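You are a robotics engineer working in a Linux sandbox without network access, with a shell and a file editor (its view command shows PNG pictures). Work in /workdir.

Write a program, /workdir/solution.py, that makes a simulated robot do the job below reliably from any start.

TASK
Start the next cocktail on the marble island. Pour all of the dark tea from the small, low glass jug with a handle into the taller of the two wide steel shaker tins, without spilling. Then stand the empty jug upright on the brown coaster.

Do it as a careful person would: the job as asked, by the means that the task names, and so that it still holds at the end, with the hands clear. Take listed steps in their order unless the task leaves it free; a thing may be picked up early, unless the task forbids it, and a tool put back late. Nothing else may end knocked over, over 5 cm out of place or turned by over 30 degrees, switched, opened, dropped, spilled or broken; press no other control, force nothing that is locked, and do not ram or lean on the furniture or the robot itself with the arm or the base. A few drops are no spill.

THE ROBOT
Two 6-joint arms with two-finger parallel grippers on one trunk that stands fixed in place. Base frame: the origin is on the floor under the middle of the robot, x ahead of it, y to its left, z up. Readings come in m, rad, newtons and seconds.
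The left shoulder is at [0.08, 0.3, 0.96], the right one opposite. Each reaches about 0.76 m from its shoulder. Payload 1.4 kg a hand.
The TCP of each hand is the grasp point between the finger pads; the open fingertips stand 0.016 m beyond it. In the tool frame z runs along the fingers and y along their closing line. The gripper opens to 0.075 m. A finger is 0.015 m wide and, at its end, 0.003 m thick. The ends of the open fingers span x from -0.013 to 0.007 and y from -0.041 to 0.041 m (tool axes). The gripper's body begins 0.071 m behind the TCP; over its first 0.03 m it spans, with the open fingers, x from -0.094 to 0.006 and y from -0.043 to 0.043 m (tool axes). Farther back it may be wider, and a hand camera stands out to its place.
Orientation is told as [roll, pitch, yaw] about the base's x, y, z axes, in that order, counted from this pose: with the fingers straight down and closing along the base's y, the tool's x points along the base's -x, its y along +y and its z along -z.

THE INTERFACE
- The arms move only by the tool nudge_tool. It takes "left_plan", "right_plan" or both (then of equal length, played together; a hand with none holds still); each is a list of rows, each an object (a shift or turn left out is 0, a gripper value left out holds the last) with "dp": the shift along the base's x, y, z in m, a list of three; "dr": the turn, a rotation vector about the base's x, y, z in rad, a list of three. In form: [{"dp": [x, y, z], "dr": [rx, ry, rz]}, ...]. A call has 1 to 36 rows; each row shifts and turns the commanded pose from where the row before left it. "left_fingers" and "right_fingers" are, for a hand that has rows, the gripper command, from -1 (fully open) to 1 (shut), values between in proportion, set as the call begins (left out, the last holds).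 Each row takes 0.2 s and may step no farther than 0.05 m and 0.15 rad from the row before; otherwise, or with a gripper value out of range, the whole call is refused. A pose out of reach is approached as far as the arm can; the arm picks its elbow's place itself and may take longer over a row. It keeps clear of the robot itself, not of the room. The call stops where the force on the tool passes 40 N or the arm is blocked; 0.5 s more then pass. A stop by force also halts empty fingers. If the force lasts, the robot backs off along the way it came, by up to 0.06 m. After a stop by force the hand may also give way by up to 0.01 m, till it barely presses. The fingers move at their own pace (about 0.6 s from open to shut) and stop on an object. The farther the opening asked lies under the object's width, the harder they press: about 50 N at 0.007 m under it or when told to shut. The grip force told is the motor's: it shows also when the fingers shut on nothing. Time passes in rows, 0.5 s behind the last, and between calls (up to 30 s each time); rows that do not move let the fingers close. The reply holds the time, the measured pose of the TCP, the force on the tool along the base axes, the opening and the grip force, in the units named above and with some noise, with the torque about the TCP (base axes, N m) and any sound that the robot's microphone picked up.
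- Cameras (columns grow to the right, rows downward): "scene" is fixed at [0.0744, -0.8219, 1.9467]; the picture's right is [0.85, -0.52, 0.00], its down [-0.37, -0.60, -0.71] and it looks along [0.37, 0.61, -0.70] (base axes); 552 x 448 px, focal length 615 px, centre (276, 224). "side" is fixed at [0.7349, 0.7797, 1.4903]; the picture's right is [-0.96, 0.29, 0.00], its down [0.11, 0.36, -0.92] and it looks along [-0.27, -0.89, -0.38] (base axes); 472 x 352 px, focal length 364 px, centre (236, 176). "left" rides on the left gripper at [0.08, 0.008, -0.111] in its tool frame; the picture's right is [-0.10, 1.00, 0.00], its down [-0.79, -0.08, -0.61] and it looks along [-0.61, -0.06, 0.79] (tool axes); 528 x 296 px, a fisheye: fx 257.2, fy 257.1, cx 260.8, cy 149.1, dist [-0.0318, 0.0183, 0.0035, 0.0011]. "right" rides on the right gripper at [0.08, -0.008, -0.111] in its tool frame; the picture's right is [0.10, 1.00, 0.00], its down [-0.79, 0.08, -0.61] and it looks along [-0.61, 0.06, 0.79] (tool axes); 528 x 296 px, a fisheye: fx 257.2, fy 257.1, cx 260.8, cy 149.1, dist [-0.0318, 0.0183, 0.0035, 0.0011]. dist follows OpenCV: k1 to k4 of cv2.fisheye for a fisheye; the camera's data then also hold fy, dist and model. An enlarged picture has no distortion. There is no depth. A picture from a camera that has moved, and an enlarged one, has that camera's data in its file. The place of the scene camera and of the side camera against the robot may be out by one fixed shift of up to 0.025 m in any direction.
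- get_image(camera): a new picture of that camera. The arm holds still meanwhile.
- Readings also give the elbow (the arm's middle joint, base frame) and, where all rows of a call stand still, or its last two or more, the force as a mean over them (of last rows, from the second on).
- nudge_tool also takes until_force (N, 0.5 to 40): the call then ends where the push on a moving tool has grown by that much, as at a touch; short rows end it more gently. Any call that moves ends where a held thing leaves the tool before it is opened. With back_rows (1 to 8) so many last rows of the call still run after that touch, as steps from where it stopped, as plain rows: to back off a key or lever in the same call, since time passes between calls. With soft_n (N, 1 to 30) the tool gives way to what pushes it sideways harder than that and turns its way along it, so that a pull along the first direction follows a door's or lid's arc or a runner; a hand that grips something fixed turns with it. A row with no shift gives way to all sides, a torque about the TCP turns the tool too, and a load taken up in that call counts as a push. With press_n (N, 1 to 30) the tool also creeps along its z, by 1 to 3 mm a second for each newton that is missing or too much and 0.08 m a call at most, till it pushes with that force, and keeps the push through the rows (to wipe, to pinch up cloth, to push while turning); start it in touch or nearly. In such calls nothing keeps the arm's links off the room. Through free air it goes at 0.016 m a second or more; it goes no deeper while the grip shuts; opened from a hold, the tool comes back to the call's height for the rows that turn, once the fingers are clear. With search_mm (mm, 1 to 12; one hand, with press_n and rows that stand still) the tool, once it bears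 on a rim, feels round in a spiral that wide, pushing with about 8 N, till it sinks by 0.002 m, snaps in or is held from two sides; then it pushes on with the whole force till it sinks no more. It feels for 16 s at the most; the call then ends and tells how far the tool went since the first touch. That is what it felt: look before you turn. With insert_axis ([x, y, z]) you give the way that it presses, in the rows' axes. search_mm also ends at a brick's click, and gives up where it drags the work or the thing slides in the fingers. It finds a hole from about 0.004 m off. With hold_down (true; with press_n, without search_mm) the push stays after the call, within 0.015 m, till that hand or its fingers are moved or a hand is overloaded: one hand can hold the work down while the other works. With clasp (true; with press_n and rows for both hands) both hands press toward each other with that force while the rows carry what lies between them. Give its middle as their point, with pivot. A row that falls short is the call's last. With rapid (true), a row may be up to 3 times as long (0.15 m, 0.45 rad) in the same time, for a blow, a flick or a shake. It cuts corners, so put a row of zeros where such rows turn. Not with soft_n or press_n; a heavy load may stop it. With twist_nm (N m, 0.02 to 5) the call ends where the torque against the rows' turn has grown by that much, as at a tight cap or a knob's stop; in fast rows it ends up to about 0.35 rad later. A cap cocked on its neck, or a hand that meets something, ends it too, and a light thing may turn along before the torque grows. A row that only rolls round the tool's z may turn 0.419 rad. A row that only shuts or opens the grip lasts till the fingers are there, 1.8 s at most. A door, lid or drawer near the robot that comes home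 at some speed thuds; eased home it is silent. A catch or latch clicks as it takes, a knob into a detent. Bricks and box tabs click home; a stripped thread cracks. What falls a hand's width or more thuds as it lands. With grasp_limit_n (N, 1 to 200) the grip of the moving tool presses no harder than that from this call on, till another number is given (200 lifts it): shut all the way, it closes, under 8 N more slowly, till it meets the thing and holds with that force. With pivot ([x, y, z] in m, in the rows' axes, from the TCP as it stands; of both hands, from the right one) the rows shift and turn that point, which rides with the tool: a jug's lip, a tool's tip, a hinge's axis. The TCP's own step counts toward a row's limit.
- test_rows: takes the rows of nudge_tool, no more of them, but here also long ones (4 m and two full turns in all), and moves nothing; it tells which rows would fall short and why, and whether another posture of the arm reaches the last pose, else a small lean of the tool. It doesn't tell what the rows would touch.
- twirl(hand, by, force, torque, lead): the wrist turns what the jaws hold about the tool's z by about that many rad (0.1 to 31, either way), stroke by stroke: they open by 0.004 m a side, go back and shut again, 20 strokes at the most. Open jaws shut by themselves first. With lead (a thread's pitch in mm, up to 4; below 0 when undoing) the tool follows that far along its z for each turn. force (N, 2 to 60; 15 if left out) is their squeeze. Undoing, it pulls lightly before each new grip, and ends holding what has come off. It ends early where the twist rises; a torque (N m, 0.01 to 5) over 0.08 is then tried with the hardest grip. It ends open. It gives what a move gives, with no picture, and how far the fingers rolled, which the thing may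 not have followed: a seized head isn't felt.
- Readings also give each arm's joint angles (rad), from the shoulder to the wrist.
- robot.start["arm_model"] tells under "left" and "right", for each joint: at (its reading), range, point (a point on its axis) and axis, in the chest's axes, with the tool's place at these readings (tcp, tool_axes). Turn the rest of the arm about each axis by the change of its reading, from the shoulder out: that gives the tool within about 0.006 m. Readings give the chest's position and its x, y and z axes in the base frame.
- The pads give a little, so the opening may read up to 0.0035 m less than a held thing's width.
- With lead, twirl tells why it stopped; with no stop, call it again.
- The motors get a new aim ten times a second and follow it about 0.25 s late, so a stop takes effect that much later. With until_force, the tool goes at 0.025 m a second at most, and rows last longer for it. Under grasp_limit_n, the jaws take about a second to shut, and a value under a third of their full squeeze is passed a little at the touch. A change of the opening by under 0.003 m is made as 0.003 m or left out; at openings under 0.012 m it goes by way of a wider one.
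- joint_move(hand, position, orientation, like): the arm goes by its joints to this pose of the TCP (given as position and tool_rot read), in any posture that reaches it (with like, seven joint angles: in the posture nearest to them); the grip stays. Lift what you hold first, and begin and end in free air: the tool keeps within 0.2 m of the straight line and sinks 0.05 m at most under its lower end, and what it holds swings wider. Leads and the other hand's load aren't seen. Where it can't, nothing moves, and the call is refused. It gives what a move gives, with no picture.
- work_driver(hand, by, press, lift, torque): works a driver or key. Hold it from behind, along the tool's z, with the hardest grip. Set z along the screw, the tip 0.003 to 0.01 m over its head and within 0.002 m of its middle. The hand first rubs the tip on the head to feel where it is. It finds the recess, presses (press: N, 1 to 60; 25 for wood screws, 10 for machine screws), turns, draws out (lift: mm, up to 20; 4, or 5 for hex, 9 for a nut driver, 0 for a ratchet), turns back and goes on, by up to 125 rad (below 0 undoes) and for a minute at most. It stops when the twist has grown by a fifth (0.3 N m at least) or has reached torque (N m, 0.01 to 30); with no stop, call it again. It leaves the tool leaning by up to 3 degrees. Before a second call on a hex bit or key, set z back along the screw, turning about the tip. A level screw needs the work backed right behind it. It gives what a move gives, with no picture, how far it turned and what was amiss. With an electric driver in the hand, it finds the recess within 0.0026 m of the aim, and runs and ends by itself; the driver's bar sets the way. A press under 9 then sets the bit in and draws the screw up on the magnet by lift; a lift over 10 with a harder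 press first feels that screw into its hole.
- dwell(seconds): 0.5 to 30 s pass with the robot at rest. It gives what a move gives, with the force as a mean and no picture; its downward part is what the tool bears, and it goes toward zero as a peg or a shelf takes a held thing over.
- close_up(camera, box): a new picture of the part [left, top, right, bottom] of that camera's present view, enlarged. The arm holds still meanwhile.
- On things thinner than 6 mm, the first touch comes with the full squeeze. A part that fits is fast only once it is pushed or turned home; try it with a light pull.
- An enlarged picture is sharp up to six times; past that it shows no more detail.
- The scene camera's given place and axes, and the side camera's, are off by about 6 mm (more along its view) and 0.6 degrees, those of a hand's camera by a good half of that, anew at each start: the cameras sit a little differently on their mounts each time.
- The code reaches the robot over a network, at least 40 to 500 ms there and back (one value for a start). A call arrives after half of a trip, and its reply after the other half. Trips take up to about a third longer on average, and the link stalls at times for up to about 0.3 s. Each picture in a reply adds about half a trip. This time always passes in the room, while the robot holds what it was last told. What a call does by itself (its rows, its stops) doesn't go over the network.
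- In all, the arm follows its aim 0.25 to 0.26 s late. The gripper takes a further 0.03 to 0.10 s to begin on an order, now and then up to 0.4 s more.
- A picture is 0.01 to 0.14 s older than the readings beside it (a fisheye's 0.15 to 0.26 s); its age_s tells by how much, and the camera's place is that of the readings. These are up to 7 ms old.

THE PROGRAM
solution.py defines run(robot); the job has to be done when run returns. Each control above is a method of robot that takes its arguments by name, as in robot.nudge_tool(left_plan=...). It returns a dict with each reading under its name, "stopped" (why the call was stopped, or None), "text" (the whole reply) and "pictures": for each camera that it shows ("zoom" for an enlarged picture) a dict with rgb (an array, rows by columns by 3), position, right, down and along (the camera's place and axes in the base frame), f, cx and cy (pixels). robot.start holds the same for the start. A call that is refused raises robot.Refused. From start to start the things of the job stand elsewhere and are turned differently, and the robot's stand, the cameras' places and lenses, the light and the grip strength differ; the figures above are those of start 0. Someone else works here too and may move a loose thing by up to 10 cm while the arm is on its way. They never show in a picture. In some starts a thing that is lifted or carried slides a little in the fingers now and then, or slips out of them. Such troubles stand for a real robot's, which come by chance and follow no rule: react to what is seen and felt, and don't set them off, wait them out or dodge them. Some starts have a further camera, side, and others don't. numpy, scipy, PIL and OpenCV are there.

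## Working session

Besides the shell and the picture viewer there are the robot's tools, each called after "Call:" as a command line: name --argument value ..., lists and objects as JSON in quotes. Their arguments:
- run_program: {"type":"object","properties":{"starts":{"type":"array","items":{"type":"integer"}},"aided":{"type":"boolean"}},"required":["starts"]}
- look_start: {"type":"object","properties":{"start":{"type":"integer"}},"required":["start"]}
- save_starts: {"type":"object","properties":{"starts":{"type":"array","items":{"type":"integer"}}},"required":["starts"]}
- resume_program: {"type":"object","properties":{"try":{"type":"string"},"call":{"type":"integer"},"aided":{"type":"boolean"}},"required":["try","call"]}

Start 0 reads:
time_s: 0.0
left_position: [0.3986, 0.2973, 0.8849]
left_tool_rot: [-0.007, -0.007, -0.009]
left_wrist_force: [-0.2, -0.3, -0.1]
left_wrist_torque: [-0.01, 0.04, -0.02]
left_finger_gap: 0.075
left_finger_force: 0.0
left_joint angles: [0.005, 0.466, 0.0, 1.627, 1.042, 1.564, -0.003]
left_elbow: [0.199, 0.299, 1.196]
right_position: [0.3961, -0.298, 0.8842]
right_tool_rot: [0.004, 0.004, 0.011]
right_wrist_force: [-0.9, 0.0, -0.1]
right_wrist_torque: [0.02, -0.03, 0.03]
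right_finger_gap: 0.075
right_finger_force: 0.0
right_joint angles: [0.005, 0.468, 0.0, 1.628, 1.047, 1.567, -0.005]
right_elbow: [0.1989, -0.299, 1.1959]
chest position: [0.0001, 0.0001, 0.9599]
chest axes: [[1.0, 0.0, 0.0], [0.0, 1.0, 0.0], [0.0, 0.0, 1.0]]
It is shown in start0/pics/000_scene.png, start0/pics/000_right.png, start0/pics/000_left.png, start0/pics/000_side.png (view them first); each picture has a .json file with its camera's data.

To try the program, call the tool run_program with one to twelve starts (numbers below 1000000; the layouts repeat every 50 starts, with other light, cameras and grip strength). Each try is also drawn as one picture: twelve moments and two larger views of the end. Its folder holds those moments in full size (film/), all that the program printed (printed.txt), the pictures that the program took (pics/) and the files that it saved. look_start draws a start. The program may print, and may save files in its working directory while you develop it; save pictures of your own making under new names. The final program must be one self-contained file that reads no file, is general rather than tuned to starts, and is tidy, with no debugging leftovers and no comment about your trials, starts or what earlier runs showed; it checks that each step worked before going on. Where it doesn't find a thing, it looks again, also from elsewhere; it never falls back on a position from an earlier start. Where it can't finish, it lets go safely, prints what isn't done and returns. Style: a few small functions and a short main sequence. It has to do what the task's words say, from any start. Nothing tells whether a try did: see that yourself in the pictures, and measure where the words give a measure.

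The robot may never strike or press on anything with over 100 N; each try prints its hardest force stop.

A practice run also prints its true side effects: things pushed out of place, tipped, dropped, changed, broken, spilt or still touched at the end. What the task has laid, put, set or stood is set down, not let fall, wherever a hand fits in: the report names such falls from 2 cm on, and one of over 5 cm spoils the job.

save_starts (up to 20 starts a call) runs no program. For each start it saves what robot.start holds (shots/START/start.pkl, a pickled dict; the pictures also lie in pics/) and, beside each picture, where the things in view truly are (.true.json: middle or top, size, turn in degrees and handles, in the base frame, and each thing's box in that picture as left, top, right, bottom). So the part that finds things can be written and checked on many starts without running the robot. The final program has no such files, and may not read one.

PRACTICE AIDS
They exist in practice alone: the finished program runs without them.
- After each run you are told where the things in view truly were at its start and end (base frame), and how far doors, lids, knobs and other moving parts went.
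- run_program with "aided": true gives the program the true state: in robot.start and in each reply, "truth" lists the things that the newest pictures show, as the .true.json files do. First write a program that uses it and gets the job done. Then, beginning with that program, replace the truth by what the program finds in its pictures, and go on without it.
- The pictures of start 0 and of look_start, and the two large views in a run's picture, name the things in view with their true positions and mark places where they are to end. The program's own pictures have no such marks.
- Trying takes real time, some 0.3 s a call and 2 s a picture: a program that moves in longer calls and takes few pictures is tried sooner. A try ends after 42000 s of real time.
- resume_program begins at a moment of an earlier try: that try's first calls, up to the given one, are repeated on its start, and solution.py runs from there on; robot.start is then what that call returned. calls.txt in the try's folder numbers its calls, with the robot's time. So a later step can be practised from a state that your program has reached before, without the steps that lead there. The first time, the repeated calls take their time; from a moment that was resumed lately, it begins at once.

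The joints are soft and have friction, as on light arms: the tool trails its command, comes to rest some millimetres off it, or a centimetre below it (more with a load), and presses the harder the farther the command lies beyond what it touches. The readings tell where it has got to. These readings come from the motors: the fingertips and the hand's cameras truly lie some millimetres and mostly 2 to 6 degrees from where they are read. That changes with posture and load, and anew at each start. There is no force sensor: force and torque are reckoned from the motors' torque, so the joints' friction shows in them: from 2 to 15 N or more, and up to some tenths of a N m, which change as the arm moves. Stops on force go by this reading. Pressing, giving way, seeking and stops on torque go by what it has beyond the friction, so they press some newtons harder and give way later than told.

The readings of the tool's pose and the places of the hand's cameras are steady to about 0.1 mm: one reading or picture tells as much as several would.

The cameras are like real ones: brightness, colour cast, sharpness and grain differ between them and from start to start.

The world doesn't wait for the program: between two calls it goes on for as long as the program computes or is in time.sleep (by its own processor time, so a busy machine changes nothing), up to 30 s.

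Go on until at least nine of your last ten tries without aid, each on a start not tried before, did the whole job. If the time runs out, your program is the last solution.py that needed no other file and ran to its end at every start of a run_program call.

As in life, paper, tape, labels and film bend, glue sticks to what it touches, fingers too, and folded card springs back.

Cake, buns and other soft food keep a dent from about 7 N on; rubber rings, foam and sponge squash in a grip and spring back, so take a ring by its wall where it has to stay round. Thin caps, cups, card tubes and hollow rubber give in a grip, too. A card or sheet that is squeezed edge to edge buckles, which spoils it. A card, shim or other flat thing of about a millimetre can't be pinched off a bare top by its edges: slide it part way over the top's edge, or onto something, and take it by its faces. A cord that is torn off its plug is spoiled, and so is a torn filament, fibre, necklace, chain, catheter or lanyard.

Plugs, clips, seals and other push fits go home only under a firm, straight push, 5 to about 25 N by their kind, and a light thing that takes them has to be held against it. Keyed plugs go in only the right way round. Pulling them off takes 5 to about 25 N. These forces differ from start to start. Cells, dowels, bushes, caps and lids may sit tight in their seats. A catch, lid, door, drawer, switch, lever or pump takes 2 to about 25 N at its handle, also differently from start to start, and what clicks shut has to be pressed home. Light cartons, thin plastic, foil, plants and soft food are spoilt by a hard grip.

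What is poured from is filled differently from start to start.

```bash
cd /workdir; ls -laR . | head -50; cat start0/pics/*.json; nproc; free -g; python3 -c "import cv2, scipy, numpy; print(cv2.__version__, scipy.__version__, numpy.__version__)"; pip list 2>/dev/null
```

```text
.:
total 16
drwxr-xr-x  4 agent agent 4096 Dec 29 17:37 .
drwxr-xr-x 22 root  root  4096 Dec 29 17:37 ..
drwxr-xr-x  2 agent agent 4096 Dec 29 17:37 pics
drwxr-xr-x  3 agent agent 4096 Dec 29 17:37 start0

./pics:
total 8
drwxr-xr-x 2 agent agent 4096 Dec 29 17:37 .
drwxr-xr-x 4 agent agent 4096 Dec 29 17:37 ..

./start0:
total 12
drwxr-xr-x 3 agent agent 4096 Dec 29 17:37 .
drwxr-xr-x 4 agent agent 4096 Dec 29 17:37 ..
drwxr-xr-x 2 agent agent 4096 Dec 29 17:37 pics

./start0/pics:
total 1164
drwxr-xr-x 2 agent agent   4096 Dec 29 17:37 .
drwxr-xr-x 3 agent agent   4096 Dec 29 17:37 ..
-rw-r--r-- 1 agent agent    271 Jan  1  1970 000_left.json
-rw-r--r-- 1 agent agent 207580 Jan  1  1970 000_left.png
-rw-r--r-- 1 agent agent    275 Jan  1  1970 000_right.json
-rw-r--r-- 1 agent agent 210824 Jan  1  1970 000_right.png
-rw-r--r-- 1 agent agent    198 Jan  1  1970 000_scene.json
-rw-r--r-- 1 agent agent 427068 Jan  1  1970 000_scene.png
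-rw-r--r-- 1 agent agent    196 Jan  1  1970 000_side.json
-rw-r--r-- 1 agent agent 312975 Jan  1  1970 000_side.png
{"position": [0.317, 0.3067, 0.9948], "right": [0.1055, 0.9944, -0.005], "down": [0.7825, -0.08, 0.6174], "along": [0.6136, -0.069, -0.7866], "f": 257.2, "cx": 260.8, "cy": 149.1, "fy": 257.1, "dist": [-0.0318, 0.0183, 0.0035, 0.0011], "model": "fisheye", "age_s": 0.221}{"position": [0.3171, -0.3067, 0.9945], "right": [-0.1086, 0.9941, 0.0038], "down": [0.7889, 0.0838, 0.6088], "along": [0.6049, 0.0691, -0.7933], "f": 257.2, "cx": 260.8, "cy": 149.1, "fy": 257.1, "dist": [-0.0318, 0.0183, 0.0035, 0.0011], "model": "fisheye", "age_s": 0.177}{"position": [0.0744, -0.8219, 1.9467], "right": [0.8549, -0.5188, 0.0], "down": [-0.3652, -0.6017, -0.7103], "along": [0.3685, 0.6072, -0.7039], "f": 615.4, "cx": 276.0, "cy": 224.0, "age_s": 0.04}{"position": [0.7349, 0.7797, 1.4903], "right": [-0.958, 0.2869, 0.0], "down": [0.109, 0.3641, -0.9249], "along": [-0.2653, -0.8861, -0.3801], "f": 364.3, "cx": 236.0, "cy": 176.0, "age_s": 0.054}2
               total        used        free      shared  buff/cache   available
Mem:               3           0           3           0           0           3
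Swap:              0           0           0
4.12.0 1.16.1 2.3.5
```

View /workdir/start0/pics/000_scene.png

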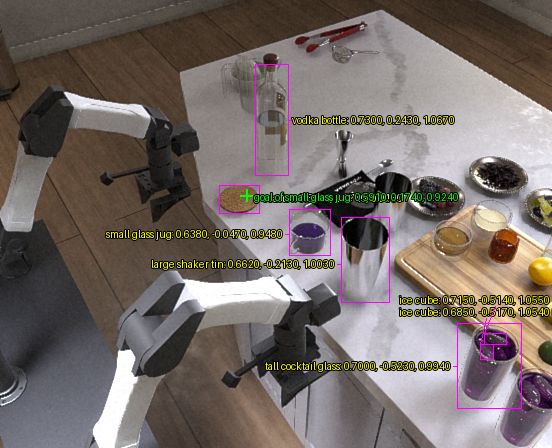

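View /workdir/start0/pics/000_right.png

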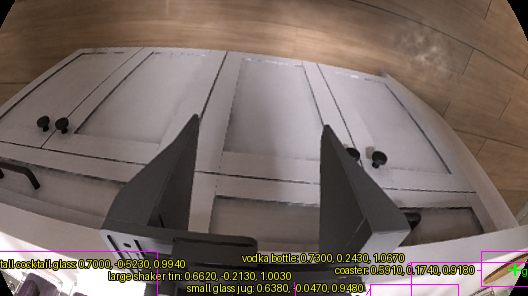

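View /workdir/start0/pics/000_left.png

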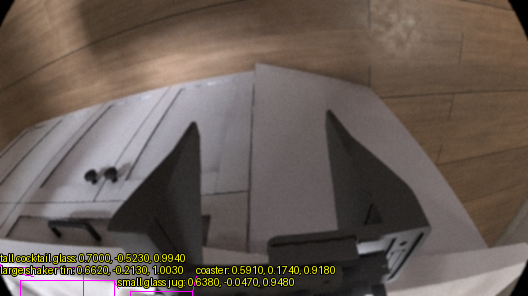

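View /workdir/start0/pics/000_side.png

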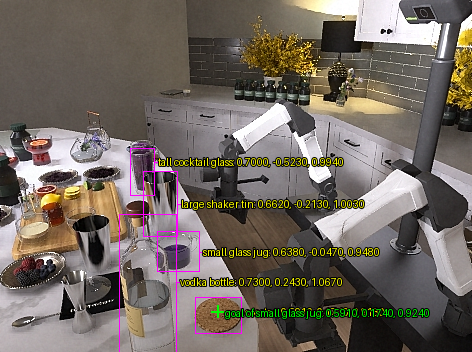

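Call:
save_starts --starts '[0,1,2,3,4,5,6,7,8,9,10,11,12,13,14,15,16,17,18,19]'

```text
shots/0: start.pkl, pics/000_scene.true.json, pics/000_right.true.json, pics/000_left.true.json, pics/000_side.true.json
shots/1: start.pkl, pics/000_scene.true.json, pics/000_right.true.json, pics/000_left.true.json, pics/000_side.true.json
shots/2: start.pkl, pics/000_scene.true.json, pics/000_right.true.json, pics/000_left.true.json, pics/000_side.true.json
shots/3: start.pkl, pics/000_scene.true.json, pics/000_right.true.json, pics/000_left.true.json, pics/000_side.true.json
shots/4: start.pkl, pics/000_scene.true.json, pics/000_right.true.json, pics/000_left.true.json, pics/000_side.true.json
shots/5: start.pkl, pics/000_scene.true.json, pics/000_right.true.json, pics/000_left.true.json, pics/000_side.true.json
shots/6: start.pkl, pics/000_scene.true.json, pics/000_right.true.json, pics/000_left.true.json, pics/000_side.true.json
shots/7: start.pkl, pics/000_scene.true.json, pics/000_right.true.json, pics/000_left.true.json, pics/000_side.true.json
shots/8: start.pkl, pics/000_scene.true.json, pics/000_right.true.json, pics/000_left.true.json, pics/000_side.true.json
shots/9: start.pkl, pics/000_scene.true.json, pics/000_right.true.json, pics/000_left.true.json, pics/000_side.true.json
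shots/10: start.pkl, pics/000_scene.true.json, pics/000_right.true.json, pics/000_left.true.json, pics/000_side.true.json
shots/11: start.pkl, pics/000_scene.true.json, pics/000_right.true.json, pics/000_left.true.json, pics/000_side.true.json
shots/12: start.pkl, pics/000_scene.true.json, pics/000_right.true.json, pics/000_left.true.json, pics/000_side.true.json
shots/13: start.pkl, pics/000_scene.true.json, pics/000_right.true.json, pics/000_left.true.json, pics/000_side.true.json
shots/14: start.pkl, pics/000_scene.true.json, pics/000_right.true.json, pics/000_left.true.json, pics/000_side.true.json
shots/15: start.pkl, pics/000_scene.true.json, pics/000_right.true.json, pics/000_left.true.json, pics/000_side.true.json
shots/16: start.pkl, pics/000_scene.true.json, pics/000_right.true.json, pics/000_left.true.json, pics/000_side.true.json
shots/17: start.pkl, pics/000_scene.true.json, pics/000_right.true.json, pics/000_left.true.json, pics/000_side.true.json
shots/18: start.pkl, pics/000_scene.true.json, pics/000_right.true.json, pics/000_left.true.json, pics/000_side.true.json
shots/19: start.pkl, pics/000_scene.true.json, pics/000_right.true.json, pics/000_left.true.json, pics/000_side.true.json
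```

```bash
cd /workdir; ls -R shots/0 shots/1; cat shots/0/pics/000_scene.true.json; echo; python3 -c "
import pickle
s=pickle.load(open('shots/0/start.pkl','rb'))
for k,v in s.items():
    if k=='pictures':
        for c,p in v.items(): print(c,{a:(b.shape if a=='rgb' else b) for a,b in p.items()})
    else: print(k,v)
"
```

```text
shots/0:
pics
start.pkl

shots/0/pics:
000_left.json
000_left.png
000_left.true.json
000_right.json
000_right.png
000_right.true.json
000_scene.json
000_scene.png
000_scene.true.json
000_side.json
000_side.png
000_side.true.json

shots/1:
pics
start.pkl

shots/1/pics:
000_left.json
000_left.png
000_left.true.json
000_right.json
000_right.png
000_right.true.json
000_scene.json
000_scene.png
000_scene.true.json
000_side.json
000_side.png
000_side.true.json
{"time_s": 0.0, "things": [{"name": "small glass jug", "centre": [0.638, -0.047, 0.948], "size": [0.12, 0.092, 0.067], "yaw": 21.0, "tilt": 0, "foot_top_z": [0.915, 0.982], "box": [289, 209, 330, 255]}, {"name": "large shaker tin", "centre": [0.662, -0.213, 1.003], "size": [0.093, 0.093, 0.175], "yaw": -32.0, "tilt": 0, "foot_top_z": [0.915, 1.09], "box": [341, 217, 389, 302]}, {"name": "coaster", "centre": [0.591, 0.174, 0.918], "size": [0.1, 0.1, 0.006], "yaw": 6.0, "tilt": 0, "foot_top_z": [0.915, 0.921], "box": [219, 185, 259, 213]}, {"name": "vodka bottle", "centre": [0.73, 0.243, 1.067], "size": [0.078, 0.078, 0.303], "yaw": 82.0, "tilt": 0, "foot_top_z": [0.915, 1.218], "box": [255, 64, 288, 175]}, {"name": "tall cocktail glass", "centre": [0.7, -0.523, 0.994], "size": [0.08, 0.08, 0.158], "yaw": 90.0, "tilt": 0, "foot_top_z": [0.915, 1.073], "box": [457, 323, 521, 408]}, {"name": "ice cube", "centre": [0.685, -0.517, 1.054], "size": [0.049, 0.024, 0.018], "yaw": 71.0, "tilt": 18,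 "foot_top_z": [1.039, 1.069], "box": [480, 344, 493, 359]}, {"name": "ice cube", "centre": [0.715, -0.514, 1.055], "size": [0.05, 0.024, 0.018], "yaw": -56.0, "tilt": 65, "foot_top_z": [1.036, 1.074], "box": [484, 333, 506, 344]}]}
stopped None
text time_s: 0.0
left_position: [0.3986, 0.2973, 0.8849]
left_tool_rot: [-0.007, -0.007, -0.009]
left_wrist_force: [-0.2, -0.3, -0.1]
left_wrist_torque: [-0.01, 0.04, -0.02]
left_finger_gap: 0.075
left_finger_force: 0.0
left_joint angles: [0.005, 0.466, 0.0, 1.627, 1.042, 1.564, -0.003]
left_elbow: [0.199, 0.299, 1.196]
right_position: [0.3961, -0.298, 0.8842]
right_tool_rot: [0.004, 0.004, 0.011]
right_wrist_force: [-0.9, 0.0, -0.1]
right_wrist_torque: [0.02, -0.03, 0.03]
right_finger_gap: 0.075
right_finger_force: 0.0
right_joint angles: [0.005, 0.468, 0.0, 1.628, 1.047, 1.567, -0.005]
right_elbow: [0.1989, -0.299, 1.1959]
chest position: [0.0001, 0.0001, 0.9599]
chest axes: [[1.0, 0.0, 0.0], [0.0, 1.0, 0.0], [0.0, 0.0, 1.0]]
time_s 0.0
left_position [0.3986, 0.2973, 0.8849]
left_tool_rot [-0.007, -0.007, -0.009]
left_wrist_force [-0.2, -0.3, -0.1]
left_wrist_torque [-0.01, 0.04, -0.02]
left_finger_gap 0.075
left_finger_force 0.0
left_joint angles [0.005, 0.466, 0.0, 1.627, 1.042, 1.564, -0.003]
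left_elbow [0.199, 0.299, 1.196]
right_position [0.3961, -0.298, 0.8842]
right_tool_rot [0.004, 0.004, 0.011]
right_wrist_force [-0.9, 0.0, -0.1]
right_wrist_torque [0.02, -0.03, 0.03]
right_finger_gap 0.075
right_finger_force 0.0
right_joint angles [0.005, 0.468, 0.0, 1.628, 1.047, 1.567, -0.005]
right_elbow [0.1989, -0.299, 1.1959]
chest position [0.0001, 0.0001, 0.9599]
chest axes [[1.0, 0.0, 0.0], [0.0, 1.0, 0.0], [0.0, 0.0, 1.0]]
scene {'position': array([ 0.0744, -0.8219,  1.9467]), 'right': array([ 0.8549, -0.5188,  0.    ]), 'down': array([-0.3652, -0.6017, -0.7103]), 'along': array([ 0.3685,  0.6072, -0.7039]), 'f': 615.4, 'cx': 276.0, 'cy': 224.0, 'age_s': 0.04, 'rgb': (448, 552, 3)}
right {'position': array([ 0.3171, -0.3067,  0.9945]), 'right': array([-0.1086,  0.9941,  0.0038]), 'down': array([0.7889, 0.0838, 0.6088]), 'along': array([ 0.6049,  0.0691, -0.7933]), 'f': 257.2, 'cx': 260.8, 'cy': 149.1, 'fy': 257.1, 'dist': array([-0.0318,  0.0183,  0.0035,  0.0011]), 'model': 'fisheye', 'age_s': 0.177, 'rgb': (296, 528, 3)}
left {'position': array([0.317 , 0.3067, 0.9948]), 'right': array([ 0.1055,  0.9944, -0.005 ]), 'down': array([ 0.7825, -0.08  ,  0.6174]), 'along': array([ 0.6136, -0.069 , -0.7866]), 'f': 257.2, 'cx': 260.8, 'cy': 149.1, 'fy': 257.1, 'dist': array([-0.0318,  0.0183,  0.0035,  0.0011]), 'model': 'fisheye', 'age_s': 0.221, 'rgb': (296, 528, 3)}
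side {'position': array([0.7349, 0.7797, 1.4903]), 'right': array([-0.958 ,  0.2869,  0.    ]), 'down': array([ 0.109 ,  0.3641, -0.9249]), 'along': array([-0.2653, -0.8861, -0.3801]), 'f': 364.3, 'cx': 236.0, 'cy': 176.0, 'age_s': 0.054, 'rgb': (352, 472, 3)}
arm_model {'left': {'at': [0.00524, 0.46618, 0.0, 1.62682, 1.04126, 1.56451, -0.00401], 'range': [[-2.58309, 3.01942], [-1.53589, 2.05949], [0.0, 0.0], [0.03491, 3.05433], [-1.53589, 1.53589], [0.03491, 3.10669], [-2.05949, 2.05949]], 'point': [[0.06, 0.3, -0.0409], [0.08, 0.2999, 0.0], [0.08, 0.2999, 0.0], [0.1987, 0.2993, 0.2358], [0.4409, 0.298, 0.1656], [0.481, 0.2978, 0.0919], [0.4417, 0.2978, 0.0563]], 'axis': [[0.0, 0.0, -1.0], [0.0052, 1.0, 0.0], [0.0, 0.0, 0.0], [0.0052, 1.0, 0.0], [0.0052, 1.0, 0.0], [1.0, -0.0052, 0.0073], [-0.0072, 0.0064, 1.0]], 'slides': [False, False, False, False, False, False, False], 'tcp': [0.3987, 0.2974, -0.075], 'tool_axes': [[-0.9999, 0.0091, -0.0073], [0.0092, 0.9999, -0.0063], [0.0072, -0.0064, -1.0]]}, 'right': {'at': [0.00506, 0.46827, 0.0, 1.62909, 1.0479, 1.56818, -0.00524], 'range': [[-2.58309, 3.01942], [-1.53589, 2.05949], [0.0, 0.0], [0.03491, 3.05433], [-1.53589, 1.53589], [0.03491, 3.10669], [-2.05949, 2.05949]], 'point': [[0.06, -0.3, -0.0409], [0.08, -0.2999, 0.0], [0.08, -0.2999, 0.0], [0.1992, -0.2993, 0.2356], [0.4411, -0.2981, 0.1643], [0.4803, -0.2979, 0.0902], [0.4407, -0.298, 0.055]], 'axis': [[0.0, 0.0, 1.0], [-0.005, 1.0, 0.0], [0.0, 0.0, 0.0], [-0.005, 1.0, 0.0], [-0.005, 1.0, 0.0], [-1.0, -0.005, 0.0036], [-0.0036, 0.0027, -1.0]], 'slides': [False, False, False, False, False, False, False], 'tcp': [0.3962, -0.2981, -0.0758], 'tool_axes': [[-0.9999, -0.0103, 0.0036], [-0.0103, 0.9999, 0.0027], [-0.0036, 0.0027, -1.0]]}}
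```

Call:
save_starts --starts '[20,21,22,23,24,25,26,27,28,29,30,31,32,33,34,35,36,37,38,39]'

```text
shots/20: start.pkl, pics/000_scene.true.json, pics/000_right.true.json, pics/000_left.true.json, pics/000_side.true.json
shots/21: start.pkl, pics/000_scene.true.json, pics/000_right.true.json, pics/000_left.true.json, pics/000_side.true.json
shots/22: start.pkl, pics/000_scene.true.json, pics/000_right.true.json, pics/000_left.true.json, pics/000_side.true.json
shots/23: start.pkl, pics/000_scene.true.json, pics/000_right.true.json, pics/000_left.true.json, pics/000_side.true.json
shots/24: start.pkl, pics/000_scene.true.json, pics/000_right.true.json, pics/000_left.true.json, pics/000_side.true.json
shots/25: start.pkl, pics/000_scene.true.json, pics/000_right.true.json, pics/000_left.true.json, pics/000_side.true.json
shots/26: start.pkl, pics/000_scene.true.json, pics/000_right.true.json, pics/000_left.true.json, pics/000_side.true.json
shots/27: start.pkl, pics/000_scene.true.json, pics/000_right.true.json, pics/000_left.true.json, pics/000_side.true.json
shots/28: start.pkl, pics/000_scene.true.json, pics/000_right.true.json, pics/000_left.true.json, pics/000_side.true.json
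shots/29: start.pkl, pics/000_scene.true.json, pics/000_right.true.json, pics/000_left.true.json, pics/000_side.true.json
shots/30: start.pkl, pics/000_scene.true.json, pics/000_right.true.json, pics/000_left.true.json, pics/000_side.true.json
shots/31: start.pkl, pics/000_scene.true.json, pics/000_right.true.json, pics/000_left.true.json, pics/000_side.true.json
shots/32: start.pkl, pics/000_scene.true.json, pics/000_right.true.json, pics/000_left.true.json, pics/000_side.true.json
shots/33: start.pkl, pics/000_scene.true.json, pics/000_right.true.json, pics/000_left.true.json, pics/000_side.true.json
shots/34: start.pkl, pics/000_scene.true.json, pics/000_right.true.json, pics/000_left.true.json, pics/000_side.true.json
shots/35: start.pkl, pics/000_scene.true.json, pics/000_right.true.json, pics/000_left.true.json, pics/000_side.true.json
shots/36: start.pkl, pics/000_scene.true.json, pics/000_right.true.json, pics/000_left.true.json, pics/000_side.true.json
shots/37: start.pkl, pics/000_scene.true.json, pics/000_right.true.json, pics/000_left.true.json, pics/000_side.true.json
shots/38: start.pkl, pics/000_scene.true.json, pics/000_right.true.json, pics/000_left.true.json, pics/000_side.true.json
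shots/39: start.pkl, pics/000_scene.true.json, pics/000_right.true.json, pics/000_left.true.json, pics/000_side.true.json
```

```bash
cd /workdir; cat > lay.py <<'E'
import pickle,json,glob,os,numpy as np
ids=sorted(int(x) for x in os.listdir('shots'))
for i in ids:
    s=pickle.load(open(f'shots/{i}/start.pkl','rb'))
    T={}
    for f in glob.glob(f'shots/{i}/pics/*.true.json'):
        for t in json.load(open(f))['things']: T[t['name']]=t
    o=f"{i:2d} "
    for n in ['small glass jug','large shaker tin','coaster','vodka bottle']:
        t=T.get(n)
        o+= f"{n[:5]} {t['centre']} y{t['yaw']:.0f} " if t else f'{n[:5]} NONE '
    j=T['small glass jug']
    print(o, j['size'], T['large shaker tin']['size'],T['coaster']['size'],j['foot_top_z'], 'side' in s['pictures'], [k for k in T if k not in['small glass jug','large shaker tin','coaster','vodka bottle','ice cube','tall cocktail glass']])
for i in ids:
    s=pickle.load(open(f'shots/{i}/start.pkl','rb'))
    p=s['pictures']['scene']
    print(i,p['position'],p['along'],p['f'],p['rgb'].shape,s['left_position'],s['chest position'], s['pictures']['side']['position'] if 'side' in s['pictures'] else '')
E
python3 lay.py
```

```text
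 0 small [0.638, -0.047, 0.948] y21 large [0.662, -0.213, 1.003] y-32 coast [0.591, 0.174, 0.918] y6 vodka [0.73, 0.243, 1.067] y82  [0.12, 0.092, 0.067] [0.093, 0.093, 0.175] [0.1, 0.1, 0.006] [0.915, 0.982] True []
 1 small [0.574, -0.041, 0.948] y59 large [0.566, -0.288, 1.003] y-56 coast [0.531, 0.189, 0.918] y145 vodka [0.68, 0.243, 1.067] y82  [0.12, 0.092, 0.067] [0.093, 0.093, 0.175] [0.1, 0.1, 0.006] [0.915, 0.982] True ['wooden cork stopper', 'long bar spoon', 'measuring jug']
 2 small [0.652, -0.06, 0.948] y163 large [0.687, -0.225, 1.003] y-7 coast [0.569, 0.15, 0.918] y170 vodka [0.73, 0.293, 1.067] y82  [0.12, 0.092, 0.067] [0.093, 0.093, 0.175] [0.1, 0.1, 0.006] [0.915, 0.982] True []
 3 small [0.554, -0.018, 0.948] y43 large [0.567, -0.2, 1.003] y87 coast [0.55, 0.249, 0.918] y-46 vodka [0.68, 0.293, 1.067] y82  [0.12, 0.092, 0.067] [0.093, 0.093, 0.175] [0.1, 0.1, 0.006] [0.915, 0.982] True ['long bar spoon', 'wooden cork stopper', 'steel jigger', 'black napkin']
 4 small [0.568, 0.073, 0.948] y94 large [0.635, -0.063, 1.003] y-163 coast [0.573, 0.27, 0.918] y-18 vodka [0.68, 0.393, 1.067] y82  [0.12, 0.092, 0.067] [0.093, 0.093, 0.175] [0.1, 0.1, 0.006] [0.915, 0.982] True ['long bar spoon', 'black napkin', 'steel jigger', 'lime wedge', 'chamomile tea cup', 'island barware drawer']
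 5 small [0.638, 0.004, 0.948] y90 large [0.609, -0.142, 1.003] y-156 coast [0.536, 0.23, 0.918] y30 vodka [0.68, 0.293, 1.067] y82  [0.12, 0.092, 0.067] [0.093, 0.093, 0.175] [0.1, 0.1, 0.006] [0.915, 0.982] True ['long bar spoon', 'wooden cork stopper', 'steel jigger', 'black napkin']
 6 small [0.615, 0.058, 0.948] y-18 large [0.679, -0.126, 1.003] y-9 coast [0.612, 0.206, 0.918] y-178 vodka [0.73, 0.343, 1.067] y82  [0.12, 0.092, 0.067] [0.093, 0.093, 0.175] [0.1, 0.1, 0.006] [0.915, 0.982] True ['long bar spoon']
 7 small [0.59, 0.043, 0.948] y-90 large [0.572, -0.222, 1.003] y-126 coast [0.545, 0.251, 0.918] y-136 vodka [0.68, 0.293, 1.067] y82  [0.12, 0.092, 0.067] [0.093, 0.093, 0.175] [0.1, 0.1, 0.006] [0.915, 0.982] True ['long bar spoon', 'wooden cork stopper', 'steel jigger', 'black napkin']
 8 small [0.588, 0.004, 0.948] y90 large [0.555, -0.134, 1.003] y56 coast [0.473, 0.192, 0.918] y129 vodka [0.63, 0.293, 1.067] y82  [0.12, 0.092, 0.067] [0.093, 0.093, 0.175] [0.1, 0.1, 0.006] [0.915, 0.982] True []
 9 small [0.561, 0.059, 0.948] y87 large [0.597, -0.098, 1.003] y-108 coast [0.566, 0.26, 0.918] y91 vodka [0.68, 0.343, 1.067] y82  [0.12, 0.092, 0.067] [0.093, 0.093, 0.175] [0.1, 0.1, 0.006] [0.915, 0.982] True ['long bar spoon', 'black napkin', 'steel jigger', 'lime wedge', 'wooden cork stopper']
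10 small [0.589, 0.002, 0.948] y-37 large [0.63, -0.184, 1.003] y162 coast [0.534, 0.188, 0.918] y-7 vodka [0.68, 0.293, 1.067] y82  [0.12, 0.092, 0.067] [0.093, 0.093, 0.175] [0.1, 0.1, 0.006] [0.915, 0.982] True ['long bar spoon', 'wooden cork stopper', 'steel jigger', 'black napkin']
11 small [0.608, -0.012, 0.948] y-47 large [0.635, -0.185, 1.003] y137 coast [0.542, 0.133, 0.918] y-86 vodka [0.68, 0.293, 1.067] y82  [0.12, 0.092, 0.067] [0.093, 0.093, 0.175] [0.1, 0.1, 0.006] [0.915, 0.982] True ['long bar spoon', 'wooden cork stopper', 'steel jigger', 'black napkin']
12 small [0.638, -0.046, 0.948] y90 large [0.6, -0.247, 1.003] y-128 coast [0.522, 0.13, 0.918] y107 vodka [0.68, 0.243, 1.067] y82  [0.12, 0.092, 0.067] [0.093, 0.093, 0.175] [0.1, 0.1, 0.006] [0.915, 0.982] True ['island barware drawer', 'long bar spoon', 'wooden cork stopper']
13 small [0.624, -0.009, 0.948] y-79 large [0.58, -0.17, 1.003] y-15 coast [0.541, 0.231, 0.918] y-35 vodka [0.68, 0.293, 1.067] y82  [0.12, 0.092, 0.067] [0.093, 0.093, 0.175] [0.1, 0.1, 0.006] [0.915, 0.982] True ['long bar spoon', 'wooden cork stopper', 'steel jigger', 'black napkin']
14 small [0.614, -0.094, 0.948] y-20 large [0.611, -0.248, 1.003] y-12 coast [0.597, 0.191, 0.918] y79 vodka [0.73, 0.243, 1.067] y82  [0.12, 0.092, 0.067] [0.093, 0.093, 0.175] [0.1, 0.1, 0.006] [0.915, 0.982] True []
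15 small [0.551, -0.038, 0.948] y-4 large [0.568, -0.17, 1.003] y-32 coast [0.549, 0.169, 0.918] y-44 vodka [0.68, 0.293, 1.067] y82  [0.12, 0.092, 0.067] [0.093, 0.093, 0.175] [0.1, 0.1, 0.006] [0.915, 0.982] True ['long bar spoon', 'wooden cork stopper', 'steel jigger', 'black napkin']
16 small [0.621, -0.018, 0.948] y27 large [0.668, -0.253, 1.003] y166 coast [0.594, 0.235, 0.918] y-31 vodka [0.73, 0.243, 1.067] y82  [0.12, 0.092, 0.067] [0.093, 0.093, 0.175] [0.1, 0.1, 0.006] [0.915, 0.982] True []
17 small [0.595, -0.075, 0.948] y-48 large [0.593, -0.241, 1.003] y144 coast [0.541, 0.234, 0.918] y-102 vodka [0.68, 0.243, 1.067] y82  [0.12, 0.092, 0.067] [0.093, 0.093, 0.175] [0.1, 0.1, 0.006] [0.915, 0.982] True ['island barware drawer', 'wooden cork stopper', 'long bar spoon', 'measuring jug']
18 small [0.638, 0.004, 0.948] y90 large [0.56, -0.189, 1.003] y21 coast [0.529, 0.174, 0.918] y173 vodka [0.68, 0.293, 1.067] y82  [0.12, 0.092, 0.067] [0.093, 0.093, 0.175] [0.1, 0.1, 0.006] [0.915, 0.982] True ['long bar spoon', 'wooden cork stopper', 'steel jigger', 'black napkin']
19 small [0.556, 0.017, 0.948] y-19 large [0.63, -0.136, 1.003] y165 coast [0.516, 0.229, 0.918] y-87 vodka [0.68, 0.293, 1.067] y82  [0.12, 0.092, 0.067] [0.093, 0.093, 0.175] [0.1, 0.1, 0.006] [0.915, 0.982] True ['long bar spoon', 'wooden cork stopper', 'steel jigger', 'black napkin']
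20 small [0.589, 0.122, 0.948] y178 large [0.583, -0.138, 1.003] y165 coast [0.513, 0.312, 0.918] y80 vodka [0.68, 0.393, 1.067] y82  [0.12, 0.092, 0.067] [0.093, 0.093, 0.175] [0.1, 0.1, 0.006] [0.915, 0.982] True ['long bar spoon', 'black napkin', 'steel jigger', 'lime wedge', 'island barware drawer', 'wide glass lid']
21 small [0.545, -0.017, 0.948] y126 large [0.555, -0.17, 1.003] y163 coast [0.47, 0.217, 0.918] y-10 vodka [0.63, 0.343, 1.067] y82  [0.12, 0.092, 0.067] [0.093, 0.093, 0.175] [0.1, 0.1, 0.006] [0.915, 0.982] True ['long bar spoon']
22 small [0.688, -0.046, 0.948] y90 large [0.678, -0.184, 1.003] y-102 coast [0.603, 0.22, 0.918] y31 vodka [0.73, 0.243, 1.067] y82  [0.12, 0.092, 0.067] [0.093, 0.093, 0.175] [0.1, 0.1, 0.006] [0.915, 0.982] True []
23 small [0.63, 0.028, 0.948] y115 large [0.668, -0.175, 1.003] y34 coast [0.607, 0.301, 0.918] y-2 vodka [0.73, 0.343, 1.067] y82  [0.12, 0.092, 0.067] [0.093, 0.093, 0.175] [0.1, 0.1, 0.006] [0.915, 0.982] True ['long bar spoon']
24 small [0.608, 0.012, 0.948] y-79 large [0.667, -0.139, 1.003] y-107 coast [0.586, 0.163, 0.918] y-13 vodka [0.73, 0.293, 1.067] y82  [0.12, 0.092, 0.067] [0.093, 0.093, 0.175] [0.1, 0.1, 0.006] [0.915, 0.982] True []
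25 small [0.688, -0.046, 0.948] y90 large [0.619, -0.225, 1.003] y-114 coast [0.622, 0.114, 0.918] y-176 vodka [0.73, 0.243, 1.067] y82  [0.12, 0.092, 0.067] [0.093, 0.093, 0.175] [0.1, 0.1, 0.006] [0.915, 0.982] True []
26 small [0.614, 0.028, 0.948] y-1 large [0.585, -0.128, 1.003] y133 coast [0.533, 0.152, 0.918] y92 vodka [0.68, 0.293, 1.067] y82  [0.12, 0.092, 0.067] [0.093, 0.093, 0.175] [0.1, 0.1, 0.006] [0.915, 0.982] True ['long bar spoon', 'wooden cork stopper', 'steel jigger', 'black napkin']
27 small [0.608, 0.056, 0.948] y90 large [0.605, -0.117, 1.003] y-149 coast [0.535, 0.242, 0.918] y-76 vodka [0.68, 0.343, 1.067] y82  [0.12, 0.092, 0.067] [0.093, 0.093, 0.175] [0.1, 0.1, 0.006] [0.915, 0.982] True ['long bar spoon', 'black napkin', 'steel jigger', 'lime wedge', 'wooden cork stopper']
28 small [0.551, 0.066, 0.948] y4 large [0.605, -0.07, 1.003] y-30 coast [0.522, 0.281, 0.918] y52 vodka [0.68, 0.343, 1.067] y82  [0.12, 0.092, 0.067] [0.093, 0.093, 0.175] [0.1, 0.1, 0.006] [0.915, 0.982] True ['long bar spoon', 'black napkin', 'steel jigger', 'lime wedge', 'wooden cork stopper']
29 small [0.611, -0.051, 0.948] y-17 large [0.628, -0.215, 1.003] y159 coast [0.562, 0.075, 0.918] y90 vodka [0.73, 0.243, 1.067] y82  [0.12, 0.092, 0.067] [0.093, 0.093, 0.175] [0.1, 0.1, 0.006] [0.915, 0.982] True []
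30 small [0.603, 0.017, 0.948] y176 large [0.64, -0.104, 1.003] y-174 coast [0.528, 0.246, 0.918] y117 vodka [0.68, 0.293, 1.067] y82  [0.12, 0.092, 0.067] [0.093, 0.093, 0.175] [0.1, 0.1, 0.006] [0.915, 0.982] True ['long bar spoon', 'wooden cork stopper', 'steel jigger', 'black napkin']
31 small [0.563, -0.005, 0.948] y49 large [0.635, -0.222, 1.003] y-11 coast [0.547, 0.205, 0.918] y5 vodka [0.68, 0.293, 1.067] y82  [0.12, 0.092, 0.067] [0.093, 0.093, 0.175] [0.1, 0.1, 0.006] [0.915, 0.982] True ['long bar spoon', 'wooden cork stopper', 'steel jigger', 'black napkin']
32 small [0.589, 0.077, 0.948] y-79 large [0.641, -0.069, 1.003] y160 coast [0.548, 0.291, 0.918] y16 vodka [0.68, 0.343, 1.067] y82  [0.12, 0.092, 0.067] [0.093, 0.093, 0.175] [0.1, 0.1, 0.006] [0.915, 0.982] True ['long bar spoon', 'black napkin', 'steel jigger', 'wooden cork stopper', 'lime wedge']
33 small [0.611, 0.026, 0.948] y-46 large [0.694, -0.144, 1.003] y-17 coast [0.583, 0.262, 0.918] y-168 vodka [0.73, 0.293, 1.067] y82  [0.12, 0.092, 0.067] [0.093, 0.093, 0.175] [0.1, 0.1, 0.006] [0.915, 0.982] True []
34 small [0.603, -0.014, 0.948] y1 large [0.622, -0.282, 1.003] y25 coast [0.552, 0.205, 0.918] y3 vodka [0.68, 0.243, 1.067] y82  [0.12, 0.092, 0.067] [0.093, 0.093, 0.175] [0.1, 0.1, 0.006] [0.915, 0.982] True ['island barware drawer', 'wooden cork stopper', 'long bar spoon']
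35 small [0.569, 0.052, 0.948] y3 large [0.604, -0.165, 1.003] y-6 coast [0.537, 0.257, 0.918] y-170 vodka [0.68, 0.343, 1.067] y82  [0.12, 0.092, 0.067] [0.093, 0.093, 0.175] [0.1, 0.1, 0.006] [0.915, 0.982] True ['long bar spoon', 'black napkin', 'steel jigger', 'wooden cork stopper', 'lime wedge']
36 small [0.578, 0.071, 0.948] y178 large [0.626, -0.173, 1.003] y-33 coast [0.525, 0.247, 0.918] y-147 vodka [0.68, 0.293, 1.067] y82  [0.12, 0.092, 0.067] [0.093, 0.093, 0.175] [0.1, 0.1, 0.006] [0.915, 0.982] True ['long bar spoon', 'wooden cork stopper', 'steel jigger', 'black napkin']
37 small [0.588, 0.004, 0.948] y90 large [0.51, -0.194, 1.003] y-53 coast [0.465, 0.179, 0.918] y-168 vodka [0.63, 0.293, 1.067] y82  [0.12, 0.092, 0.067] [0.093, 0.093, 0.175] [0.1, 0.1, 0.006] [0.915, 0.982] True []
38 small [0.617, -0.036, 0.948] y-171 large [0.611, -0.229, 1.003] y-22 coast [0.525, 0.115, 0.918] y-105 vodka [0.68, 0.243, 1.067] y82  [0.12, 0.092, 0.067] [0.093, 0.093, 0.175] [0.1, 0.1, 0.006] [0.915, 0.982] True ['island barware drawer', 'wooden cork stopper', 'long bar spoon', 'measuring jug']
39 small [0.638, 0.054, 0.948] y90 large [0.634, -0.1, 1.003] y142 coast [0.564, 0.189, 0.918] y83 vodka [0.68, 0.343, 1.067] y82  [0.12, 0.092, 0.067] [0.093, 0.093, 0.175] [0.1, 0.1, 0.006] [0.915, 0.982] True ['long bar spoon', 'black napkin', 'steel jigger', 'wooden cork stopper', 'lime wedge']
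0 [ 0.0744 -0.8219  1.9467] [ 0.3685  0.6072 -0.7039] 615.4 (448, 552, 3) [0.3986, 0.2973, 0.8849] [0.0001, 0.0001, 0.9599] [0.7349 0.7797 1.4903]
1 [ 0.1737 -0.5844  1.7776] [ 0.3211  0.5217 -0.7904] 542.3 (448, 552, 3) [0.3986, 0.3031, 0.8855] [-0.0, -0.0, 0.9599] [ 1.2098 -0.3202  1.5067]
2 [0.0944 0.4708 1.7574] [ 0.46   -0.5668 -0.6835] 375.6 (448, 552, 3) [0.3997, 0.2978, 0.8853] [-0.0003, 0.0, 0.9601] [ 1.1556 -0.5448  1.4104]
3 [ 1.072  -0.2372  1.7305] [-0.7112  0.2706 -0.6488] 582.1 (448, 552, 3) [0.3956, 0.298, 0.8889] [-0.0001, 0.0001, 0.9601] [0.7939 0.7684 1.3982]
4 [ 0.1056 -0.5674  1.6806] [ 0.4199  0.6408 -0.6427] 414.3 (448, 552, 3) [0.393, 0.2994, 0.8891] [-0.0, -0.0, 0.9597] [1.3445 0.1706 1.3428]
5 [ 1.0179 -0.5611  2.101 ] [-0.4323  0.4292 -0.7931] 615.4 (448, 552, 3) [0.3979, 0.2977, 0.885] [0.0001, 0.0001, 0.9599] [ 1.0811 -0.5708  1.3904]
6 [ 0.1582 -0.4523  1.8102] [ 0.4029  0.4736 -0.7832] 459.1 (448, 552, 3) [0.3981, 0.2975, 0.8851] [0.0, 0.0001, 0.9601] [ 1.2424 -0.4467  1.4427]
7 [ 0.1279 -0.3874  1.8575] [ 0.4161  0.4259 -0.8034] 615.4 (448, 552, 3) [0.394, 0.299, 0.8927] [0.0, -0.0, 0.9599] [ 1.4363 -0.5611  1.6061]
8 [0.4512 0.7021 1.6739] [-0.0674 -0.8022 -0.5933] 434.3 (448, 552, 3) [0.3059, 0.2982, 0.8846] [-0.0001, -0.0001, 0.96] [ 1.0675 -0.5395  1.3805]
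9 [ 0.1846 -0.802   2.0237] [ 0.2276  0.6116 -0.7577] 615.4 (448, 552, 3) [0.3985, 0.2977, 0.8857] [0.0001, -0.0001, 0.9601] [ 1.6006 -0.2404  1.5622]
10 [ 1.1381 -0.761   1.8467] [-0.5569  0.5822 -0.5924] 615.4 (448, 552, 3) [0.3973, 0.2975, 0.885] [-0.0, 0.0, 0.96] [ 1.2283 -0.3258  1.4442]
11 [ 0.2235 -0.4455  1.8569] [ 0.2999  0.4216 -0.8557] 548.9 (448, 552, 3) [0.3982, 0.2974, 0.8852] [-0.0003, 0.0, 0.96] [1.5374 0.5225 1.4804]
12 [ 0.0806 -0.5642  1.6923] [ 0.4706  0.5754 -0.6689] 472.6 (448, 552, 3) [0.3967, 0.2972, 0.8848] [0.0001, 0.0, 0.96] [ 1.2637 -0.0569  1.5123]
13 [ 0.2992 -0.6248  1.7288] [ 0.1964  0.6524 -0.732 ] 483.1 (448, 552, 3) [0.3965, 0.2999, 0.8846] [-0.0, 0.0001, 0.96] [ 1.0012 -0.6185  1.4568]
14 [ 0.7607 -0.5119  1.8289] [-0.3198  0.4652 -0.8254] 596.4 (448, 552, 3) [0.3989, 0.2979, 0.8855] [-0.0001, -0.0001, 0.96] [ 1.3285 -0.2262  1.3469]
15 [ 1.0581 -0.3668  1.6642] [-0.7111  0.4049 -0.5748] 585.9 (448, 552, 3) [0.3992, 0.2979, 0.8852] [0.0, -0.0001, 0.9599] [0.6556 0.8065 1.353 ]
16 [ 0.018  -0.5736  2.1207] [ 0.3882  0.4007 -0.8299] 615.4 (448, 552, 3) [0.3972, 0.2976, 0.8855] [-0.0001, 0.0001, 0.96] [0.8266 0.7342 1.5236]
17 [ 0.0983 -0.3447  1.8631] [ 0.4698  0.3768 -0.7983] 585.0 (448, 552, 3) [0.3974, 0.3026, 0.8853] [0.0, 0.0001, 0.96] [ 1.5545 -0.4091  1.5366]
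18 [ 0.9145 -0.6481  2.0941] [-0.3798  0.4715 -0.7959] 615.4 (448, 552, 3) [0.3988, 0.2978, 0.8848] [-0.0001, 0.0001, 0.9599] [ 1.5805 -0.3304  1.5302]
19 [ 0.1177 -0.918   1.8649] [ 0.29    0.7204 -0.63  ] 615.4 (448, 552, 3) [0.3977, 0.2979, 0.8853] [-0.0001, -0.0002, 0.9602] [ 1.2202 -0.253   1.5043]
20 [ 0.2256 -0.6426  1.6774] [ 0.263   0.7021 -0.6617] 439.4 (448, 552, 3) [0.3973, 0.3001, 0.8848] [0.0001, 0.0, 0.96] [1.2671 0.2952 1.38  ]
21 [ 0.1396 -0.8196  2.0227] [ 0.2161  0.6035 -0.7675] 615.4 (448, 552, 3) [0.3076, 0.2982, 0.8856] [-0.0, -0.0001, 0.96] [1.2568 0.0169 1.3563]
22 [ 0.1992 -0.6272  1.6719] [ 0.3841  0.6536 -0.6522] 428.9 (448, 552, 3) [0.4007, 0.2976, 0.8947] [0.0001, -0.0001, 0.96] [ 1.1894 -0.5247  1.4239]
23 [ 0.2528 -0.4778  1.8476] [ 0.3416  0.5477 -0.7638] 615.4 (448, 552, 3) [0.3981, 0.3021, 0.8905] [0.0, 0.0001, 0.9602] [ 1.3887 -0.1789  1.3463]
24 [ 0.0727 -0.5584  1.6507] [ 0.5075  0.6048 -0.6138] 415.6 (448, 552, 3) [0.3968, 0.2974, 0.8846] [0.0001, 0.0, 0.96] [0.5437 0.8409 1.3689]
25 [ 0.1677 -0.4955  1.787 ] [ 0.4019  0.4684 -0.7868] 509.5 (448, 552, 3) [0.3968, 0.3021, 0.8852] [-0.0001, 0.0001, 0.96] [0.0659 1.4748 1.6527]
26 [0.8554 0.3605 1.8519] [-0.4679 -0.4553 -0.7575] 543.8 (448, 552, 3) [0.3964, 0.2971, 0.8853] [0.0, 0.0, 0.9602] [ 1.0305 -0.5876  1.4488]
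27 [ 0.3442 -0.4819  1.8673] [ 0.169   0.5739 -0.8013] 615.4 (448, 552, 3) [0.3973, 0.2975, 0.8852] [-0.0, 0.0, 0.9599] [ 1.2842 -0.0615  1.4408]
28 [1.0415 0.2477 1.7962] [-0.6697 -0.2419 -0.7021] 538.7 (448, 552, 3) [0.3971, 0.2978, 0.8862] [0.0002, -0.0002, 0.9598] [ 1.234  -0.3167  1.4068]
29 [ 0.027  -0.6521  2.0769] [ 0.3817  0.4594 -0.802 ] 615.4 (448, 552, 3) [0.3978, 0.301, 0.8842] [-0.0001, -0.0, 0.9598] [1.2956 0.2931 1.3025]
30 [ 0.1332 -0.5725  1.704 ] [ 0.3771  0.6366 -0.6727] 429.0 (448, 552, 3) [0.3975, 0.3027, 0.8852] [0.0, -0.0001, 0.9599] [ 1.5925 -0.3924  1.441 ]
31 [ 0.7076 -0.5458  1.802 ] [-0.2809  0.5227 -0.8049] 597.4 (448, 552, 3) [0.3969, 0.2976, 0.8852] [-0.0001, 0.0, 0.9601] [ 1.2379 -0.3088  1.4591]
32 [0.7766 0.4842 1.8729] [-0.3378 -0.4957 -0.8001] 482.9 (448, 552, 3) [0.399, 0.2979, 0.8851] [-0.0001, 0.0, 0.9598] [ 1.3537 -0.0905  1.3229]
33 [ 0.2743 -0.5738  1.7728] [ 0.2835  0.5861 -0.759 ] 460.9 (448, 552, 3) [0.3964, 0.3002, 0.8852] [-0.0001, -0.0001, 0.9601] [ 1.4006 -0.0277  1.3394]
34 [ 0.1836 -0.6562  1.686 ] [ 0.3726  0.6438 -0.6683] 486.5 (448, 552, 3) [0.396, 0.3009, 0.888] [-0.0001, -0.0002, 0.9599] [ 0.7924 -0.7787  1.4804]
35 [ 0.2711 -0.6578  1.6777] [ 0.239   0.7054 -0.6673] 447.0 (448, 552, 3) [0.3978, 0.2973, 0.8851] [-0.0001, -0.0, 0.9601] [1.3107 0.0493 1.3319]
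36 [ 0.2092 -0.6576  2.1494] [ 0.2092  0.482  -0.8508] 615.4 (448, 552, 3) [0.3958, 0.2987, 0.8883] [0.0, -0.0, 0.9598] [ 1.5661 -0.3892  1.5326]
37 [0.1068 0.6656 2.1396] [ 0.2265 -0.5535 -0.8015] 550.3 (448, 552, 3) [0.3073, 0.3011, 0.8859] [-0.0001, -0.0, 0.9601] [ 1.2195 -0.2822  1.3345]
38 [ 0.1976 -0.5939  1.7205] [ 0.3406  0.6041 -0.7204] 483.9 (448, 552, 3) [0.4006, 0.2986, 0.8943] [-0.0, -0.0, 0.96] [ 1.143  -0.512   1.3202]
39 [ 0.1096 -0.575   1.6755] [ 0.4349  0.6322 -0.6413] 419.3 (448, 552, 3) [0.3983, 0.2976, 0.8849] [0.0, -0.0001, 0.96] [ 1.2872 -0.0451  1.5299]
```

```bash
cd /workdir; mkdir -p v; cat > mont.py <<'E'
import sys,cv2,numpy as np
def mont(ims,cols,out,scale=1):
    h=max(i.shape[0] for i in ims); w=max(i.shape[1] for i in ims)
    rows=(len(ims)+cols-1)//cols
    M=np.zeros((rows*h,cols*w,3),np.uint8)
    for k,i in enumerate(ims): M[k//cols*h:k//cols*h+i.shape[0],k%cols*w:k%cols*w+i.shape[1]]=i
    if scale!=1: M=cv2.resize(M,None,fx=scale,fy=scale,interpolation=cv2.INTER_AREA if scale<1 else cv2.INTER_CUBIC)
    cv2.imwrite(out,M)
if __name__=='__main__':
    ims=[]
    for f in sys.argv[4:]:
        i=cv2.imread(f); cv2.putText(i,f[-28:],(3,14),0,0.45,(0,255,255),1); ims.append(i)
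    mont(ims,int(sys.argv[2]),sys.argv[1],float(sys.argv[3]))
E
python3 mont.py v/a.png 3 1 shots/{1,2,3,4,5,8}/pics/000_scene.png; python3 mont.py v/b.png 3 1 shots/{1,2,3,4,5,8,25,24,29}/pics/000_side.png
```

```text
(no output)
```

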